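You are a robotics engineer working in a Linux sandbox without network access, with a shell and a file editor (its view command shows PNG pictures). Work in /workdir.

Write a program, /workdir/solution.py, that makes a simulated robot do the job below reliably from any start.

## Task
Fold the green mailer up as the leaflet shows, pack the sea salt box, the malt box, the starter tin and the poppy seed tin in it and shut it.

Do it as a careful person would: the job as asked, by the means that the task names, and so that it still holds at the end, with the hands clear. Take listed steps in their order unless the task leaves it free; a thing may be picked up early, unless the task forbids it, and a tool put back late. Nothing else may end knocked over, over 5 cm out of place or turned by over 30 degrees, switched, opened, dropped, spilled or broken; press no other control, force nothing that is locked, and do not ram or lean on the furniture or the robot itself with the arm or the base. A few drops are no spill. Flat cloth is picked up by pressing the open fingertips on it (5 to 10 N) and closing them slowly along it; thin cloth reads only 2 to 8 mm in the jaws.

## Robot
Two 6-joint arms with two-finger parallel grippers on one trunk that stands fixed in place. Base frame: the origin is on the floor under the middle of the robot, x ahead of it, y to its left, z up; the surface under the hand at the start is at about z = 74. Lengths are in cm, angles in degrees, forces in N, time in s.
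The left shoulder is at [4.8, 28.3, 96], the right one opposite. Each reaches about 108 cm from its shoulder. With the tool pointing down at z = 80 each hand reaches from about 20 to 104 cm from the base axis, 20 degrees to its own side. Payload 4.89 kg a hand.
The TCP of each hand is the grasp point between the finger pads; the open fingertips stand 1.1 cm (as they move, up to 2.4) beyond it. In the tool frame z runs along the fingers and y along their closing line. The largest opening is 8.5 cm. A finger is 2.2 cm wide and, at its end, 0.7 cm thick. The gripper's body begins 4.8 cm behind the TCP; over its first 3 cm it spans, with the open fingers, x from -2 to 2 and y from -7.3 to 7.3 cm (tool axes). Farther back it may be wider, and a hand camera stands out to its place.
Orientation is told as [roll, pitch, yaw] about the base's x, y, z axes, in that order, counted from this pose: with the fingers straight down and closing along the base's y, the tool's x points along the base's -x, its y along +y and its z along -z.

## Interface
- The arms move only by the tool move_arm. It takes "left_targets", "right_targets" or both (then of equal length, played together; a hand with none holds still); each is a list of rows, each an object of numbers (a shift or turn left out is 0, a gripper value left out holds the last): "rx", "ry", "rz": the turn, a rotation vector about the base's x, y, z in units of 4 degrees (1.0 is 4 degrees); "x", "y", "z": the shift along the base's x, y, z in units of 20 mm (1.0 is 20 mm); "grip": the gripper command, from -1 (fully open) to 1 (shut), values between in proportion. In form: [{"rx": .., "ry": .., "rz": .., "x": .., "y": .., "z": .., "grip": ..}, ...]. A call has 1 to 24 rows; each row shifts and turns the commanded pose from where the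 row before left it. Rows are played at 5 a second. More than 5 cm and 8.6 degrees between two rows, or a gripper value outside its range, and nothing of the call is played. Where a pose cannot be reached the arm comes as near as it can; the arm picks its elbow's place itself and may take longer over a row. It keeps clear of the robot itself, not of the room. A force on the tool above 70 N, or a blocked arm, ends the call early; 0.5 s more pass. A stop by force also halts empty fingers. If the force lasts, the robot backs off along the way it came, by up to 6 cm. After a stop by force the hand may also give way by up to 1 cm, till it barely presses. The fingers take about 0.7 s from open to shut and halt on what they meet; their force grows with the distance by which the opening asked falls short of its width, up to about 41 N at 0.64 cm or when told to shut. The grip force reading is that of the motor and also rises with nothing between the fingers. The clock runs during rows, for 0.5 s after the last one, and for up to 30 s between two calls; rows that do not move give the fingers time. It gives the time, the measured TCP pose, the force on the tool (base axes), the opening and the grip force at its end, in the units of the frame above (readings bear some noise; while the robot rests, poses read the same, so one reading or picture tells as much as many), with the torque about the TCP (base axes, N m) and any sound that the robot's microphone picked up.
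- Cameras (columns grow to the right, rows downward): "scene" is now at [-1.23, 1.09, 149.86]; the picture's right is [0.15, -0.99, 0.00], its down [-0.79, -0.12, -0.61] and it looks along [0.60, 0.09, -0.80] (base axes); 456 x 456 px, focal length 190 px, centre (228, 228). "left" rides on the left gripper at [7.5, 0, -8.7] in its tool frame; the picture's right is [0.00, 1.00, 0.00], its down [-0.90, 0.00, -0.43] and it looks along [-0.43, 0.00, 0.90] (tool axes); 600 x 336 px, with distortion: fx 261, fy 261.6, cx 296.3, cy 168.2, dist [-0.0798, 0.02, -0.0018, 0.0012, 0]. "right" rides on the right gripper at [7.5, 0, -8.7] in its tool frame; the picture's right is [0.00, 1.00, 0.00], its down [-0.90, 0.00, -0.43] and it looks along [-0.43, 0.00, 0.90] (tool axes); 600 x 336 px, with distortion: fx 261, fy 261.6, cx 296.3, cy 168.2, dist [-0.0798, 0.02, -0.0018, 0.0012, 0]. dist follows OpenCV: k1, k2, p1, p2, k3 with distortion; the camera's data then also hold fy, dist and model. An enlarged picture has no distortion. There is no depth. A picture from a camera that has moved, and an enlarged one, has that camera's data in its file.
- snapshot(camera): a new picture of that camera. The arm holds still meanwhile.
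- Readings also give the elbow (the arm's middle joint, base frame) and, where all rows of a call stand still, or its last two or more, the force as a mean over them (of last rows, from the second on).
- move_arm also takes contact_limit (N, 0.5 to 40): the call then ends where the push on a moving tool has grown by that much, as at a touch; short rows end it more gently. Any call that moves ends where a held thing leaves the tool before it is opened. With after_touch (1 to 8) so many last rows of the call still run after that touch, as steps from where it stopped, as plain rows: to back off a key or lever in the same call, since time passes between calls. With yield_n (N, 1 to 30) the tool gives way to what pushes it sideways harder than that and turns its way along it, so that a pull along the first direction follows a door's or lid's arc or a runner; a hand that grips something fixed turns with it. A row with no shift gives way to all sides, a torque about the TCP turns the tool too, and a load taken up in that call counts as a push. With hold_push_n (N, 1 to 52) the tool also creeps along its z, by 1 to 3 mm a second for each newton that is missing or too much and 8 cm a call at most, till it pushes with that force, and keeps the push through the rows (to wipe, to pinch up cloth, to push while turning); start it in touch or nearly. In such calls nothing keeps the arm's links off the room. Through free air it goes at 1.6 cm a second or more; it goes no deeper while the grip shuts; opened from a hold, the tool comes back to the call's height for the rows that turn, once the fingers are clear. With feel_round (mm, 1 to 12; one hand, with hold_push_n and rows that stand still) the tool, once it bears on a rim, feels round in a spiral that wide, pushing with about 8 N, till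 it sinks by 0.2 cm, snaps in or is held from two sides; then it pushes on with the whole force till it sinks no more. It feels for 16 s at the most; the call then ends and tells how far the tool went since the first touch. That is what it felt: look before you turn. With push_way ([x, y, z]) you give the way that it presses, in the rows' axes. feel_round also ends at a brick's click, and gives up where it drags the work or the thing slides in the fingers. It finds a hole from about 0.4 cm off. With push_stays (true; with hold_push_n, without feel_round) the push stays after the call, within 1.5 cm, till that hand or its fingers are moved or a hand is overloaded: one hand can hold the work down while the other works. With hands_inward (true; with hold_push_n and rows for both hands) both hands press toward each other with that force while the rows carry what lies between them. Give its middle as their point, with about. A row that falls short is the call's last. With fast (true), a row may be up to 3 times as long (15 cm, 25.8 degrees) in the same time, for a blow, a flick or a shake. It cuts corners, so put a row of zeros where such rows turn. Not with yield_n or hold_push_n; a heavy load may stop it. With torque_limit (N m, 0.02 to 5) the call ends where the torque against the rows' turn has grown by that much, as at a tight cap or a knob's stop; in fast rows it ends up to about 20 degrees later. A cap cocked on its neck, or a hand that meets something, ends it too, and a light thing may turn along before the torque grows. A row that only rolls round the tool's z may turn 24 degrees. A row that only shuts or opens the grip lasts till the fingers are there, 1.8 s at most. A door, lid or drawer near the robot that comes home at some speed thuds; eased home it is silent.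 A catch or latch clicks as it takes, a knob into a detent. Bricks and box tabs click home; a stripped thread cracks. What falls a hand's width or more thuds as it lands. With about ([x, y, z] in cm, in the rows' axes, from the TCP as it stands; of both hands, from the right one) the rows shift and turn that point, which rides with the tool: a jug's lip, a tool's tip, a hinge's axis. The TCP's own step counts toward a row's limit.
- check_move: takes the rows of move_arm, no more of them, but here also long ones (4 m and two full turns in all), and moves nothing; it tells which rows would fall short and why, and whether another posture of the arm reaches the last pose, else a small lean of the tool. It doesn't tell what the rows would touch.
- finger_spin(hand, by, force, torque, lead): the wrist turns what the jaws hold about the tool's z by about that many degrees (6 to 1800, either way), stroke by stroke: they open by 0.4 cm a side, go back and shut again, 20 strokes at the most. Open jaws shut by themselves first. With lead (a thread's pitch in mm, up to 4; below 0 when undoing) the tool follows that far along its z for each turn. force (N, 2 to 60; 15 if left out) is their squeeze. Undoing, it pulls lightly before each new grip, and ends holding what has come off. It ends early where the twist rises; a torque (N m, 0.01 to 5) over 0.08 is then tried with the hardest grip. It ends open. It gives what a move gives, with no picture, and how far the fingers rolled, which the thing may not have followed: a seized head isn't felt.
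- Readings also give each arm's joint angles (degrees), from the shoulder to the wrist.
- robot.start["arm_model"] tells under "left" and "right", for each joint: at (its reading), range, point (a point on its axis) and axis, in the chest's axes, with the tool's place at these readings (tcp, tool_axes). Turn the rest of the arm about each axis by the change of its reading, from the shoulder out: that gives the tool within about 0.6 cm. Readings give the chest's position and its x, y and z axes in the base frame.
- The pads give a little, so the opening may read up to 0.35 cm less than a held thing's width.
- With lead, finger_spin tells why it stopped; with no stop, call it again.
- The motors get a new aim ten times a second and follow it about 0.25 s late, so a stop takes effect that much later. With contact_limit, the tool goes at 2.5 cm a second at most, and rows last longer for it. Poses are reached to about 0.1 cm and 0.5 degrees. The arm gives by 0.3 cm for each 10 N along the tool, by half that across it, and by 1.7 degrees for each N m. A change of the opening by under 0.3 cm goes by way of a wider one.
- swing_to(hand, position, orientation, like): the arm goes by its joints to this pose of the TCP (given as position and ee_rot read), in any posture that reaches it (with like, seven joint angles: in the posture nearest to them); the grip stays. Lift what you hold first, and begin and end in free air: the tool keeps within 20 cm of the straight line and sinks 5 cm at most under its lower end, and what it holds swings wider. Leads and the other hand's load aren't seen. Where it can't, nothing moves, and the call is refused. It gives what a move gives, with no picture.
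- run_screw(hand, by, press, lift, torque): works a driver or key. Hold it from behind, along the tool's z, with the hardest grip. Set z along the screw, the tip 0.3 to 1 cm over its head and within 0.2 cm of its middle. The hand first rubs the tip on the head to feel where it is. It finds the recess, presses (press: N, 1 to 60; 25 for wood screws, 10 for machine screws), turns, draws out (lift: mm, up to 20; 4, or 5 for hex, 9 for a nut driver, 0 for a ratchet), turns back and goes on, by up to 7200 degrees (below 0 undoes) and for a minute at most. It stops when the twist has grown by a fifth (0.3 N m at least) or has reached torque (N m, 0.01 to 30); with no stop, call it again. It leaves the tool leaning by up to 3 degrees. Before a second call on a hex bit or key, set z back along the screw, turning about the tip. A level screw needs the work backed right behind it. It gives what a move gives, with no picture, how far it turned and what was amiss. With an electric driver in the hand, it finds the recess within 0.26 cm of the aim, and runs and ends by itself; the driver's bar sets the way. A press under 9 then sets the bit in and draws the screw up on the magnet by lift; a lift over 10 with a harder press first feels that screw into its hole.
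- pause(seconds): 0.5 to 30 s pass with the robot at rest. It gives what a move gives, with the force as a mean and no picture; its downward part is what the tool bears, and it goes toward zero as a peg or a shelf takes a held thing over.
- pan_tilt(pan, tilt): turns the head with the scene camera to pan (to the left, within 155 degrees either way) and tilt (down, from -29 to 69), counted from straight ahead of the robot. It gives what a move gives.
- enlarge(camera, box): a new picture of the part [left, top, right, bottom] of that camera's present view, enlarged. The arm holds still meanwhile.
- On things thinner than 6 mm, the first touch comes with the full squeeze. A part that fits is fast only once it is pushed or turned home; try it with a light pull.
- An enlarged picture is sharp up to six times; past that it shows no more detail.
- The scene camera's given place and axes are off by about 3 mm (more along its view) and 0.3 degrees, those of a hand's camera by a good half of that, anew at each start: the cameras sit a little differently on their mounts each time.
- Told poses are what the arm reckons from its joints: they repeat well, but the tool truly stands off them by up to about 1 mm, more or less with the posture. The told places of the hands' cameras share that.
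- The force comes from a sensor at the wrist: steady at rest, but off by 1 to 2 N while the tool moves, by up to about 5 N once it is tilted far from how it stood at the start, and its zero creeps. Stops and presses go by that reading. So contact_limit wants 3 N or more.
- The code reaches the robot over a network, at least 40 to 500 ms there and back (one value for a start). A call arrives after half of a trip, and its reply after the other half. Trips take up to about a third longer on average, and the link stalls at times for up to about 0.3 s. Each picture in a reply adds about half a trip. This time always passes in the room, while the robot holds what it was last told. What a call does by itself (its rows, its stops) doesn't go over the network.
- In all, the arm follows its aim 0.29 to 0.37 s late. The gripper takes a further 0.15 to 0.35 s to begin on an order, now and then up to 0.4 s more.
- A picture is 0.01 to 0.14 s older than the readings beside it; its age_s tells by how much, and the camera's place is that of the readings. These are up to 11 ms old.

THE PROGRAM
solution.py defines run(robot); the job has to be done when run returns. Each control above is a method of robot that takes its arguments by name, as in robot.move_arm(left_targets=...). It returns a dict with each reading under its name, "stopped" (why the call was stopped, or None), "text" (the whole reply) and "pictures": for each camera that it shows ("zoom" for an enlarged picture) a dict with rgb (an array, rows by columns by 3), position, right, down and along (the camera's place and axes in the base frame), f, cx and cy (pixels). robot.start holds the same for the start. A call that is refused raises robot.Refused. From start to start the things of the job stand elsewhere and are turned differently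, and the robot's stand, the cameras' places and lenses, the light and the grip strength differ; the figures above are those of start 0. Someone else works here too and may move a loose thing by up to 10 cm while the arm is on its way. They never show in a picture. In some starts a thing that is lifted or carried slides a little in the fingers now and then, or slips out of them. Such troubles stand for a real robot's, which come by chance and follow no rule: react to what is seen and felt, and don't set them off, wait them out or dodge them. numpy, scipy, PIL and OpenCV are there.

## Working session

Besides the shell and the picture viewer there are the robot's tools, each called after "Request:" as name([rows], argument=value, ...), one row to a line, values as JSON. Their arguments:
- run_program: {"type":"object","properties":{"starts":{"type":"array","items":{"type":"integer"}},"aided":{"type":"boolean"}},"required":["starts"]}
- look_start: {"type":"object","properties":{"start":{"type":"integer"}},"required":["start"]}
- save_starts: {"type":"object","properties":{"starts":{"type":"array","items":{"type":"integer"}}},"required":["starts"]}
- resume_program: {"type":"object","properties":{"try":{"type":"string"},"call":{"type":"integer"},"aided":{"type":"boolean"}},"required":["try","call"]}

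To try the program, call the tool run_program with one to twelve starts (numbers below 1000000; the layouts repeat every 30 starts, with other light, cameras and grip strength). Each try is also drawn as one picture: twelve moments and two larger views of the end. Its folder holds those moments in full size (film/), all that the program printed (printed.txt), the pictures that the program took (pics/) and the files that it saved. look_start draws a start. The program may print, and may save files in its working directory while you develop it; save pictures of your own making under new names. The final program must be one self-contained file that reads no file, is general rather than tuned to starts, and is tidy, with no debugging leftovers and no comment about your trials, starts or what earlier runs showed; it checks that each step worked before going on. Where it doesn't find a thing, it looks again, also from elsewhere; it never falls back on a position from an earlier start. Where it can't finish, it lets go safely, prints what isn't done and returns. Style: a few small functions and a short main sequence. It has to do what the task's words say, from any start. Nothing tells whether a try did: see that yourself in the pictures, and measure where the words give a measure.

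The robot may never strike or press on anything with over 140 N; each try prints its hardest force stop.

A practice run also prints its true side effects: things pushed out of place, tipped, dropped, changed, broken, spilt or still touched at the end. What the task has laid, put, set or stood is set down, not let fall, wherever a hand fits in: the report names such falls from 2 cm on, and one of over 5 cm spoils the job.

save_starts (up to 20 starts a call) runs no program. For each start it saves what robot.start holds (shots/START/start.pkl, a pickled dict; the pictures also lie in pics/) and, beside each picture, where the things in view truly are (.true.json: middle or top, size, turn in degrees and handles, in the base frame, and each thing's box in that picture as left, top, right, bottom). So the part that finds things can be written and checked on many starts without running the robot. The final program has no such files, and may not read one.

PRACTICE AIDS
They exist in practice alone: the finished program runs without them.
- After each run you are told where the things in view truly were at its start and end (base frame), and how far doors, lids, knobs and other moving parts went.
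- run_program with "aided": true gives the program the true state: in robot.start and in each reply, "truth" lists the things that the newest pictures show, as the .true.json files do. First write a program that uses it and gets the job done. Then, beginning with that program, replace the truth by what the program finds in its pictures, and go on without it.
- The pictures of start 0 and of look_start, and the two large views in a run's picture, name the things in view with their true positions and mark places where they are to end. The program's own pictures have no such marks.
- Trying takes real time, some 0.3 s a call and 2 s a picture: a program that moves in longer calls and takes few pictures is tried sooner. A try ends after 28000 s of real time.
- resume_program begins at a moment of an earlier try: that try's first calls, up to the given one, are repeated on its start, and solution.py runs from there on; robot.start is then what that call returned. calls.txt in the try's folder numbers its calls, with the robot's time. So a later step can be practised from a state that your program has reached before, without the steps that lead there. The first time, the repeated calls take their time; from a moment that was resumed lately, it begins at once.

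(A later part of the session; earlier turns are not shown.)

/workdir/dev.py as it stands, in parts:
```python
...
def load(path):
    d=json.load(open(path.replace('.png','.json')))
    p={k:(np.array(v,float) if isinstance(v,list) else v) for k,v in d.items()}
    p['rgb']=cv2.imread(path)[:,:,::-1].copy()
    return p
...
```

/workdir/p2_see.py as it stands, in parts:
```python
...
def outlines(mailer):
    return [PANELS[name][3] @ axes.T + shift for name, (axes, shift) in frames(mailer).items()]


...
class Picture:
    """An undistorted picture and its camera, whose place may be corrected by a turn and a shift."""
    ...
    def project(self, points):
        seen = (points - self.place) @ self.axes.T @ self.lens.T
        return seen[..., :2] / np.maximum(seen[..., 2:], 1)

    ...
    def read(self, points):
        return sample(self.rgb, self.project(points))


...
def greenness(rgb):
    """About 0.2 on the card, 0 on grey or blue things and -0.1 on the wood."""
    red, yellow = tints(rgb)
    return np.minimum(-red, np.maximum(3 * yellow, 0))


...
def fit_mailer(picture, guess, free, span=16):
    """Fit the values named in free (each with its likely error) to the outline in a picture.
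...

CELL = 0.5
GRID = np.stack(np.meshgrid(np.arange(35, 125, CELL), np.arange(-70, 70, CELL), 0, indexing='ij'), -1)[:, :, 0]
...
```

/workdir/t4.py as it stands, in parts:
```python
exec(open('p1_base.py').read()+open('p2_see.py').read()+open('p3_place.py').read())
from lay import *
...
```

View /workdir/v/m.png

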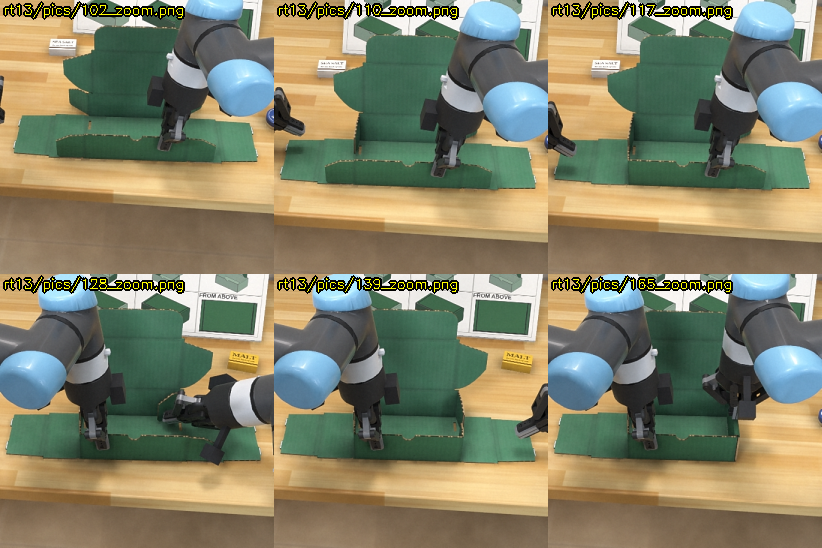

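```bash
cd /workdir && cat dev.py | head -30; ls runs/034_start13/pics runs/046_start13/pics runs/049_start13/pics runs/039_start13/pics| grep -v json | tr '\n' ' '; for r in 034 039 046 049; do echo; echo $r; grep LOOK runs/${r}_start13/printed.txt | cut -c1-200; done
```

```text
import json, cv2, numpy as np, glob
def load(path):
    d=json.load(open(path.replace('.png','.json')))
    p={k:(np.array(v,float) if isinstance(v,list) else v) for k,v in d.items()}
    p['rgb']=cv2.imread(path)[:,:,::-1].copy()
    return p
def project(p,P):
    d=np.asarray(P,float)-p['position']
    z=d@p['along']; x=d@p['right']/z; y=d@p['down']/z
    if p.get('dist') is not None:
        k1,k2,p1,p2,k3=p['dist']; r2=x*x+y*y; g=1+k1*r2+k2*r2*r2+k3*r2**3
        x,y=x*g+2*p1*x*y+p2*(r2+2*x*x), y*g+p1*(r2+2*y*y)+2*p2*x*y
    return np.stack([p['cx']+p['f']*x,p['cy']+p.get('fy',p['f'])*y],-1),z
runs/034_start13/pics: 074_left.png 075_right.png 078_scene.png 079_zoom.png 082_zoom.png 089_zoom.png 099_zoom.png 103_zoom.png 106_zoom.png 110_zoom.png 113_zoom.png 119_zoom.png 123_zoom.png 125_zoom.png 127_zoom.png 129_zoom.png 132_zoom.png 134_zoom.png 136_zoom.png 137_left.png 139_zoom.png 142_zoom.png  runs/039_start13/pics: 175_scene.png 176_zoom.png 181_zoom.png 188_zoom.png 190_zoom.png 192_zoom.png 195_zoom.png 196_left.png 198_zoom.png 201_zoom.png 207_zoom.png  runs/046_start13/pics: 282_zoom.png 287_scene.png 288_zoom.png 290_zoom.png 292_zoom.png 294_zoom.png 296_zoom.png 299_zoom.png 302_zoom.png 304_zoom.png 307_zoom.png 309_zoom.png 311_zoom.png 314_zoom.png  runs/049_start13/pics: 301_zoom.png 303_scene.png 304_zoom.png 307_zoom.png 309_zoom.png 311_zoom.png 314_zoom.png 316_zoom.png 319_zoom.png 322_zoom.png 
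034
  LOOK crease: [-0.  -0.2  0.1] yaw -88.0 tilt 0  BW=162 LBE=-75 RBE=-75
  LOOK rel: [-0.  -0.2  0.2] yaw -88.0 tilt 0  LBE=-37 RBE=-37
  LOOK mid: [67.0, 0.3, 74.2] yaw -88.0 tilt 0  BW=96 LBE=-37
  LOOK 115: [1.9 5.3 0.2] yaw -103.0 tilt 0  BW=97 LBE=-30
  LOOK shift: [72.4, -1.4, 74.1] yaw -103.0 tilt 0  BW=93 LID=12 RBE=-37
  LOOK ear: [ 5.3 -2.3  0.1] yaw -82.0 tilt 0  BW=86 LBE=-30 LID=11
  LOOK rel: [ 5.3 -2.3  0.1] yaw -82.0 tilt 0  BW=86 LBE=-29 LID=11
  LOOK ear: [ 6.6 -2.3  0.2] yaw -78.0 tilt 0  BW=83 LBE=-29 LLW=2 LID=10
  LOOK rel: [ 6.6 -2.3  0.1] yaw -78.0 tilt 0  BW=83 LBE=-31 LID=10
  LOOK 95: [ 6.6 -2.3  0.1] yaw -78.0 tilt 0  BW=83 LBE=-31 LID=10
  LOOK 60: [ 6.8 -2.3  0.1] yaw -76.0 tilt 0  BW=83 LBE=-31 LLW=2 LID=10
  LOOK 90: [ 7.3 -1.6  0.1] yaw -69.0 tilt 0  BW=83 LBE=-31 LLW=2 LID=11
  LOOK 120: [ 7.8 -1.1  0.1] yaw -63.0 tilt 0  BW=83 LBE=-31 LID=11
  LOOK 150: [ 8.  -0.2  0.1] yaw -56.0 tilt 0  BW=84 LBE=-31 LLW=2 LID=11
  LOOK 170: [ 8.  -0.2  0.1] yaw -56.0 tilt 0  BW=84 LBE=-31 LID=11
  LOOK 180: [ 8.  -0.2  0.1] yaw -56.0 tilt 0  BW=84 LBE=-31 LID=11
  LOOK shut: [ 8.  -0.2  0.1] yaw -56.0 tilt 0  BW=84 LBE=-31 LID=11
  LOOK down: [ 8.  -0.2  0.1] yaw -56.0 tilt 0  BW=84 LBE=-31 LID=11
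  LOOK open: [ 8.  -0.2  0.1] yaw -56.0 tilt 0  BW=84 LBE=-31 LID=11

039
  LOOK swap: [-0.1  0.1  0.2] yaw -88.0 tilt 0  BW=84 FW=89 RBE=90 RFE=90 RIW=99 ROW=90 RWT=81
  LOOK 95: [-0.1  0.2  0.2] yaw -88.0 tilt 0  LFE=89 LIW=5 LOW=89 LWT=6 RBE=90 RFE=90 RIW=99 ROW=90 RWT=81
  LOOK 150: [-0.1  0.2  0.2] yaw -88.0 tilt 0  LBE=90 LFE=90 LIW=56 LOW=90 LWT=94 RBE=90 RFE=90 RIW=99 ROW=90 RWT=81
  LOOK 170: [-0.1  0.2  0.2] yaw -88.0 tilt 0  LBE=89 LFE=89 LIW=81 LOW=89 LWT=85 RBE=90 RFE=90 RIW=99 ROW=90 RWT=81
  LOOK 180: [-0.1  0.2  0.2] yaw -88.0 tilt 0  LBE=90 LFE=90 LIW=107 LOW=90 LWT=70 RBE=90 RFE=90 RIW=99 ROW=90 RWT=81
  LOOK shut: [-0.1  0.2  0.2] yaw -88.0 tilt 0  LBE=90 LFE=90 LIW=110 LOW=90 LWT=70 RBE=90 RFE=90 RIW=99 ROW=90 RWT=81
  LOOK open: [-0.1  0.2  0.2] yaw -88.0 tilt 0  LFE=90 LIW=105 LOW=90 LWT=74 RBE=90 RFE=90 RIW=99 ROW=90 RWT=81
  LOOK top: [-0.1  0.2  0.2] yaw -88.0 tilt 0  LFE=90 LIW=98 LOW=90 LWT=81 RBE=90 RFE=90 RIW=99 ROW=90 RWT=81
  LOOK box: [73.3, 0.4, 74.1] yaw -88.0 tilt 0  LFE=90 LIW=98 LOW=90 LWT=81 RFE=90 RIW=98 ROW=90 RWT=81

046
  LOOK 40: [-0.1 -0.2  0.1] yaw -89.0 tilt 0  LBE=89 LWT=81 RBE=89 RIW=98 RLW=33 ROW=90 RWT=81
  LOOK 90: [-0.1 -0.1  0.2] yaw -88.0 tilt 0  LBE=89 LWT=81 RBE=89 RIW=98 RLW=85 ROW=90 RWT=81
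  LOOK 130: [0.  0.  0.2] yaw -88.0 tilt 0  LBE=89 LWT=81 RBE=89 RIW=98 RLW=124 ROW=90 RWT=81
  LOOK 170: [0.  0.  0.1] yaw -88.0 tilt 0  BW=85 LWT=81 RBE=89 RIW=98 RLW=161 ROW=90 RWT=81
  LOOK shut: [-0.  -0.1  0.2] yaw -88.0 tilt 0  BW=85 LWT=81 RBE=89 RIW=98 RLW=172 ROW=90 RWT=81
  LOOK off: [-0.1 -0.1  0.2] yaw -89.0 tilt 0  BW=85 RBE=89 RFE=90 RIW=98 RLW=172 ROW=90 RWT=81
  LOOK 40: [-0.  -0.2  0.2] yaw -88.0 tilt 0  LBE=89 LLW=33 LWT=81 RBE=89 RIW=98 RLW=172 ROW=90 RWT=81
  LOOK 90: [ 0.1 -0.2  0.2] yaw -88.0 tilt 0  LBE=89 LLW=83 LWT=81 RBE=89 RIW=98 RLW=172 ROW=90 RWT=81
  LOOK 130: [0.  0.  0.2] yaw -89.0 tilt 0  LBE=89 LIW=98 LLW=123 LOW=90 LWT=81 RBE=89 RLW=172 RWT=81
  LOOK 170: [-0.  -0.1  0.2] yaw -89.0 tilt 0  LBE=89 LIW=98 LLW=168 LWT=81 RBE=89 RIW=98 RLW=172 RWT=81
  LOOK shut: [-0.  -0.2  0.1] yaw -88.0 tilt 0  LBE=89 LIW=98 LLW=172 LWT=81 RBE=89 RIW=98 RLW=172 RWT=81
  LOOK left: [-0.1  0.   0.2] yaw -89.0 tilt 0  BW=85 LLW=98 RBE=89 RFE=90 RIW=98 RLW=172 ROW=90 RWT=81

049
  LOOK tilt: [-0.2  0.5  0.1] yaw -91.0 tilt 0  BW=89 FW=88 LID=50 RBE=90 RFE=90 RIW=98 RLW=172 ROW=90 RWT=81
  LOOK flap: [-0.2  1.1  0.1] yaw -92.0 tilt 0  BW=89 FW=88 LID=52 RBE=90 RFE=90 RIW=98 RLW=172 ROW=90 RWT=81 TF=113
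  LOOK in: [-0.1  1.2  0.1] yaw -92.0 tilt 0  BW=90 FW=88 LID=65 RBE=90 RFE=90 RIW=98 RLW=172 ROW=90 RWT=81 TF=115
  LOOK top: [-0.1  1.   0.1] yaw -92.0 tilt 0  LLW=88 LWT=81 LID=65 RBE=90 RFE=89 RIW=98 RLW=172 ROW=90 RWT=81 TF=100
  LOOK out: [0.  1.  0.1] yaw -92.0 tilt 0  FW=83 LIW=98 LLW=88 LWT=81 LID=65 RFE=90 RLW=103 ROW=90 RWT=81 TF=97
  LOOK 90: [0.  0.8 0.1] yaw -92.0 tilt 0  FW=83 LFE=89 LIW=98 LLW=89 LOW=90 LWT=81 LID=90 RFE=90 RWT=81 TF=89
  LOOK press: [0.  0.8 0.1] yaw -92.0 tilt 0  BW=90 FW=83 LFE=89 LIW=98 LLW=89 LOW=90 LWT=81 LID=92 RWT=81 TF=87
  LOOK end: [0.  0.8 0.1] yaw -92.0 tilt 0  FW=83 LWT=81 LID=92 RBE=90 RFE=90 RIW=98 RLW=103 ROW=90 RWT=81 TF=87
```

```bash
cd /workdir && python - <<'E'
s=open('p2_see.py').read()
a=s.index('CELL = 0.5')
s=s[:a]+'''def find_fold(picture, mailer, fold, angles):
    """The angle of a fold at which the panels' cut edges, which are brown, lie best on those in a picture."""
    green = np.clip(greenness(cv2.GaussianBlur(picture.rgb, (0, 0), 0.8)), 0, 0.2)
    edges = cv2.dilate(green, np.ones((7, 7))) - cv2.erode(green, np.ones((3, 3))) - 0.05

    def score(angle):
        lines = [np.int32(np.round(picture.project(corners))) for corners in outlines({**mailer, fold: angle})]
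        return edges[cv2.polylines(np.zeros(edges.shape, np.uint8), lines, True, 1) > 0].sum()

    return max(angles, key=score)


'''+s[a:]
open('p2_see.py','w').write(s)
E
cat > t5.py <<'E'
exec(open('p1_base.py').read()+open('p2_see.py').read())
import dev
def test(f,m,folds,tag=''):
    p=Picture(dev.load(f)); m,h=fit_mailer(p,m,{'x':2,'y':2,'yaw':6},span=10); o=''
    for k in folds:
        m[k]=find_fold(p,m,k,range(-50,171,4)); o+=f' {k}={m[k]}'
    m,h=fit_mailer(p,m,{'x':2,'y':2,'yaw':6,**{k:8 for k in folds}},span=6)
    print(f[5:],tag,o,'|',' '.join(f'{m[k]:.1f}' for k in ['x','y','yaw']+folds),sum(h.values()))
    im=cv2.resize(np.uint8(p.rgb),None,fx=1,fy=1)[:,:,::-1].copy()
    cv2.polylines(im,[np.int32(np.round(p.project(c)*16)) for c in outlines(m)],True,(0,0,255),1,cv2.LINE_AA,4); out.append(im)
out=[]
B={'x':73.3,'y':0.4,'z':74,'yaw':-88}; E={(n,s):90 for n in('back ear','front ear') for s in(1,-1)}
W={**{('outer',s):90 for s in(1,-1)},**{('top',s):81 for s in(1,-1)},**{('inner',s):98 for s in(1,-1)}}
test('runs/034_start13/pics/082_zoom.png',{**B,'x':67,'back':90,('back ear',1):-37,('back ear',-1):-37},['back'],'96')
L=[('back ear',-1),('front ear',-1)]; R=[('back ear',1),('front ear',1)]
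test('runs/038_start13/pics/102_zoom.png',{**B,'back':90,'front':90,**{k:90 for k in L}},['back']+L,'97 -37 0')
test('runs/038_start13/pics/110_zoom.png',{**B,'back':90,'front':90,**{k:90 for k in L}},['back']+L,'82 84 0')
test('runs/038_start13/pics/117_zoom.png',{**B,'back':90,'front':90,**{k:90 for k in L}},['back']+L,'82 84 86')
test('runs/038_start13/pics/132_zoom.png',{**B,'back':90,'front':90,**E},['back']+R,'83 81 0')
test('runs/038_start13/pics/139_zoom.png',{**B,'back':90,'front':90,**E},['back']+R,'83 81 88')
test('runs/039_start13/pics/207_zoom.png',{**B,'back':90,'front':90,**E,**W},['back',('outer',1),('outer',-1),('wing',1),('wing',-1)],'85 90 90 0 0')
test('runs/046_start13/pics/314_zoom.png',{**B,'back':85,'front':90,**E,**W,('wing',-1):95},['back',('wing',-1)],'85 98')
test('runs/049_start13/pics/322_zoom.png',{**B,'x':74.1,'yaw':-92,'back':90,'front':85,**E,**W,('wing',1):90,('wing',-1):90,'flap':88,'lid':90},['lid','front','flap'],'92 83 87')
cv2.imwrite('v/m.png',cv2.resize(np.vstack([np.hstack(out[i:i+3]) for i in(0,3,6)]),None,fx=0.8,fy=0.8,interpolation=cv2.INTER_AREA))
E
python t5.py
```

```text
034_start13/pics/082_zoom.png 96  back=98 | 67.5 1.1 -88.2 96.7 366
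038_start13/pics/102_zoom.png 97 -37 0  back=134 ('back ear', -1)=-34 ('front ear', -1)=-2 | 73.5 1.1 -88.5 134.4 -32.7 -0.6 321
038_start13/pics/110_zoom.png 82 84 0  back=82 ('back ear', -1)=86 ('front ear', -1)=-2 | 73.6 1.0 -88.6 81.1 85.1 -0.5 339
038_start13/pics/117_zoom.png 82 84 86  back=82 ('back ear', -1)=86 ('front ear', -1)=86 | 73.5 1.0 -88.6 81.2 85.1 86.0 306
038_start13/pics/132_zoom.png 83 81 0  back=82 ('back ear', 1)=82 ('front ear', 1)=-2 | 73.6 1.1 -88.1 81.5 80.9 -0.4 335
038_start13/pics/139_zoom.png 83 81 88  back=82 ('back ear', 1)=82 ('front ear', 1)=86 | 73.6 1.1 -88.1 82.7 81.0 86.0 309
039_start13/pics/207_zoom.png 85 90 90 0 0  back=86 ('outer', 1)=90 ('outer', -1)=82 ('wing', 1)=-6 ('wing', -1)=2 | 73.9 1.1 -88.6 85.3 88.8 88.6 -3.8 -0.7 317
046_start13/pics/314_zoom.png 85 98  back=-42 ('wing', -1)=170 | 73.8 1.3 -89.0 -41.7 170.0 219
049_start13/pics/322_zoom.png 92 83 87  lid=170 front=86 flap=90 | 74.8 1.1 -92.0 167.9 82.4 90.0 248
```

View /workdir/v/m.png

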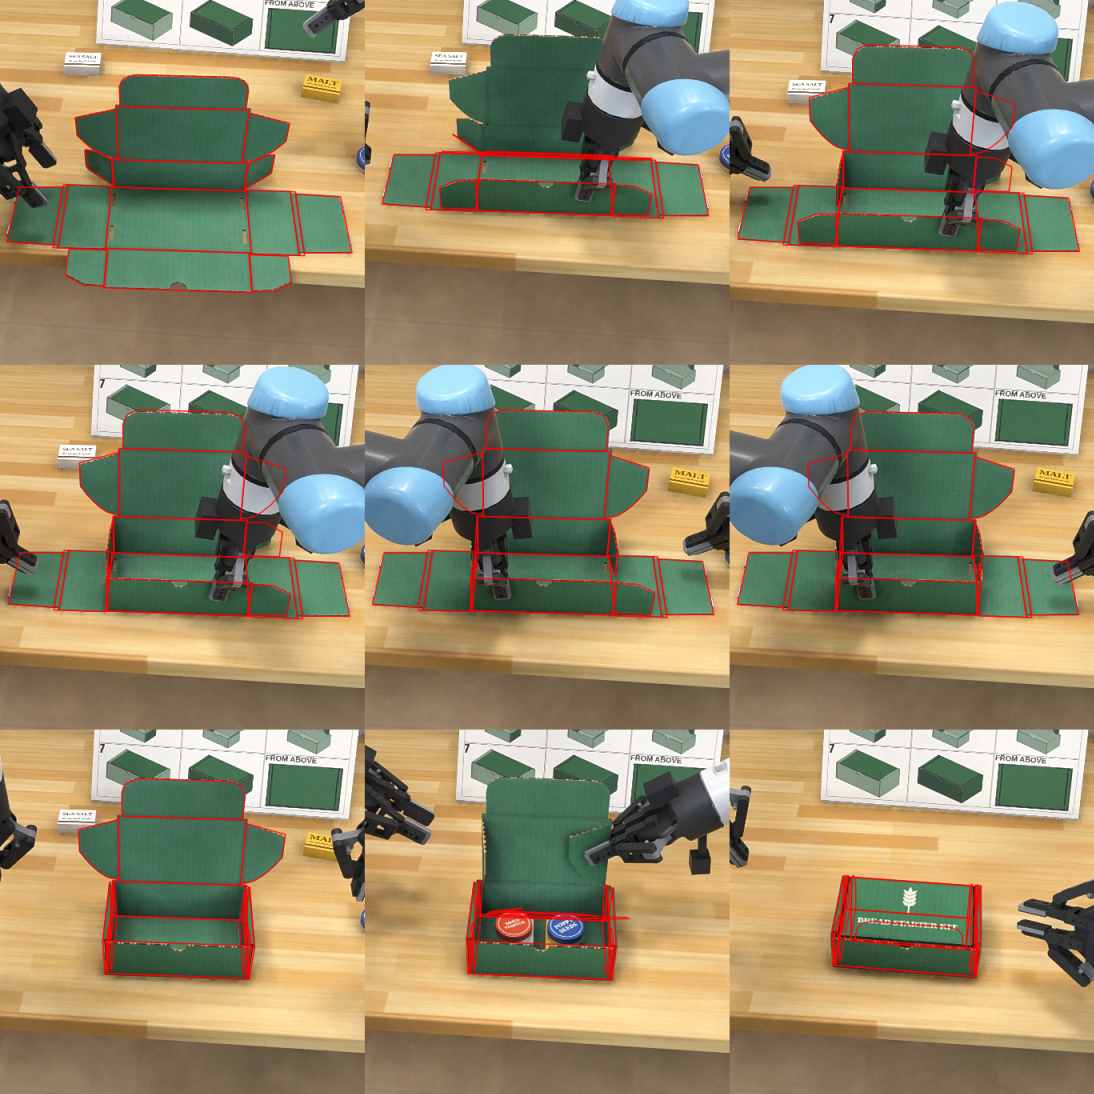

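```bash
cd /workdir && ls runs/047_start13; for r in 039 047 049; do echo == $r; sed -n '/^def run/,$p' runs/${r}_start13/solution.py 2>/dev/null; done; cat runs/047_start13/printed.txt | cut -c1-170; tail -5 runs/049_start13/calls.txt
```

```text
calls.txt
film
film.png
pics
printed.txt
solution.py
== 039
def run(robot):
    b=Bot(robot); b.o=vec(73.1,0.3,74); b.M=rot('z',-88); b.w['left']=0; b.w['right']=0; b.things={'x':1}
    pinch_side(b,1); unpinch(b,'left'); b.go('left',[(-20,-6,12)]); b.look('swap')
    side_up(b,-1,9.5,6); roll(b,-1)
    unpinch(b,'right'); b.move(left=[(-22,-6,16)],right=[(22,-6,16)]); b.look('box',frame=True)
== 047
def run(robot):
    b=Bot(robot); b.o=vec(73.3,0.4,74); b.M=rot('z',-88); b.w['left']=5.5; b.w['right']=5.5; b.things={'x':1}
    hold_lid(b,-1); wing(b,1)
    b.go('left',[[None,None,4],[None]]); b.go('left',[b.back('left',11)])
    wing(b,-1,160); leave(b,-1,160); shut(b)
== 049
def run(robot):
    b=Bot(robot); b.o=vec(73.3,0.4,74); b.M=rot('z',-88); b.w['right']=0; b.things={'x':1}
    shut(b)
lid t=431.9 | l: [-5.23 6.55 12.98] F[-1.2 -0.1 -0.6] w0.3 | r: [22.04 -6.03 15.99] F[-0.1 -0.8 -0.2] w5.6
wing t=443.8 | l: [-5.27 6.51 13.00] F[-2.8 -1.2 -0.7] w0.3 | r: [6.29 6.23 11.99] F[3.6 -0.6 -5.7] w0.7
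  LOOK wing: [-0.1 -0.1  0.2] yaw -88.0 tilt 0  LBE=89 LWT=81 RBE=89 RIW=98 RLW=172 ROW=90 RWT=81
wing t=455.9 | l: [-6.35 5.85 11.97] F[-3.1 -0.5 -0.2] w1.4 | r: [6.33 6.18 11.97] F[4.3 -1.8 -5.4] w0.7
  LOOK wing: [-0.1 -0.2  0.2] yaw -89.0 tilt 0  LBE=89 LIW=98 LLW=155 LOW=90 LWT=81 RBE=89 RLW=172 RWT=81
  LOOK left: [-0.2 -0.1  0.1] yaw -89.0 tilt 0  BW=85 LLW=85 LWT=81 RBE=89 RIW=98 RLW=172 ROW=90 RWT=81
tilt t=464.6 | l: [-14.56 5.81 15.52] F[-1.3 -0.8 -0.6] w3.8 | r: [6.26 1.37 9.96] F[2.0 -2.5 -1.8] w0.7
  LOOK tilt: [-0.1  0.6  0.1] yaw -91.0 tilt 0  BW=89 FW=88 LID=50 RBE=90 RFE=90 RIW=98 RLW=172 ROW=90 RWT=81
flap t=473.1 | l: [-1.00 -4.36 10.88] F[-2.7 -4.8 4.0] w0.0 | r: [6.36 1.62 9.73] F[4.1 2.6 -5.0] w0.7
  LOOK flap: [-0.1  1.2  0.1] yaw -93.0 tilt 0  FW=88 LLW=88 LID=52 RBE=90 RFE=90 RIW=98 RLW=172 ROW=90 RWT=81 TF=79
in t=475.5 | l: [-1.02 -5.22 8.08] F[-2.7 -2.7 3.4] w0.0 | r: [6.35 0.82 8.43] F[4.7 2.0 -4.8] w0.7
  LOOK in: [0.  1.3 0.1] yaw -94.0 tilt 0  FW=88 LLW=88 LID=66 RBE=90 RFE=90 RIW=98 RLW=172 ROW=90 RWT=81 TF=78
  LOOK top: [0.  1.2 0.1] yaw -94.0 tilt 0  LLW=88 LWT=81 LID=65 RBE=90 RFE=90 RIW=98 RLW=172 ROW=90 RWT=81 TF=43
  LOOK out: [0.2 1.1 0.1] yaw -94.0 tilt 0  FW=88 LLW=88 LWT=81 LID=65 RFE=90 RIW=98 RLW=103 ROW=90 RWT=81 TF=43
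90 t=487.0 | l: [-0.95 -2.56 7.07] F[-1.0 -1.0 8.2] w0.0 | r: [13.54 -4.10 10.64] F[1.5 -1.1 -5.0] w1.6
  LOOK 90: [0.2 1.  0.1] yaw -94.0 tilt 0  FW=88 LFE=90 LIW=98 LLW=89 LOW=90 LWT=81 LID=86 RFE=90 RWT=81 TF=31
press t=489.1 | l: [-0.95 -2.55 7.06] F[0.0 0.6 3.3] w0.0 | r: [13.54 -4.11 10.65] F[1.8 -1.6 -5.8] w1.6
  LOOK press: [0.2 1.  0.1] yaw -94.0 tilt 0  FW=87 LFE=90 LIW=98 LLW=89 LOW=90 LWT=81 LID=86 RFE=90 RWT=81 TF=25
end t=494.7 | l: [-20.03 -2.03 15.92] F[-0.9 -0.3 -0.2] w0.0 | r: [13.53 -4.10 10.64] F[2.4 -0.7 -5.6] w1.6
  LOOK end: [0.2 1.  0.1] yaw -94.0 tilt 0  LLW=88 LWT=81 LID=52 RBE=90 RFE=90 RIW=98 RLW=103 ROW=90 RWT=81 TF=34
260 490.7 s move_arm
261 491.0 s enlarge
262 494.1 s move_arm
263 496.2 s move_arm
264 496.5 s enlarge
```

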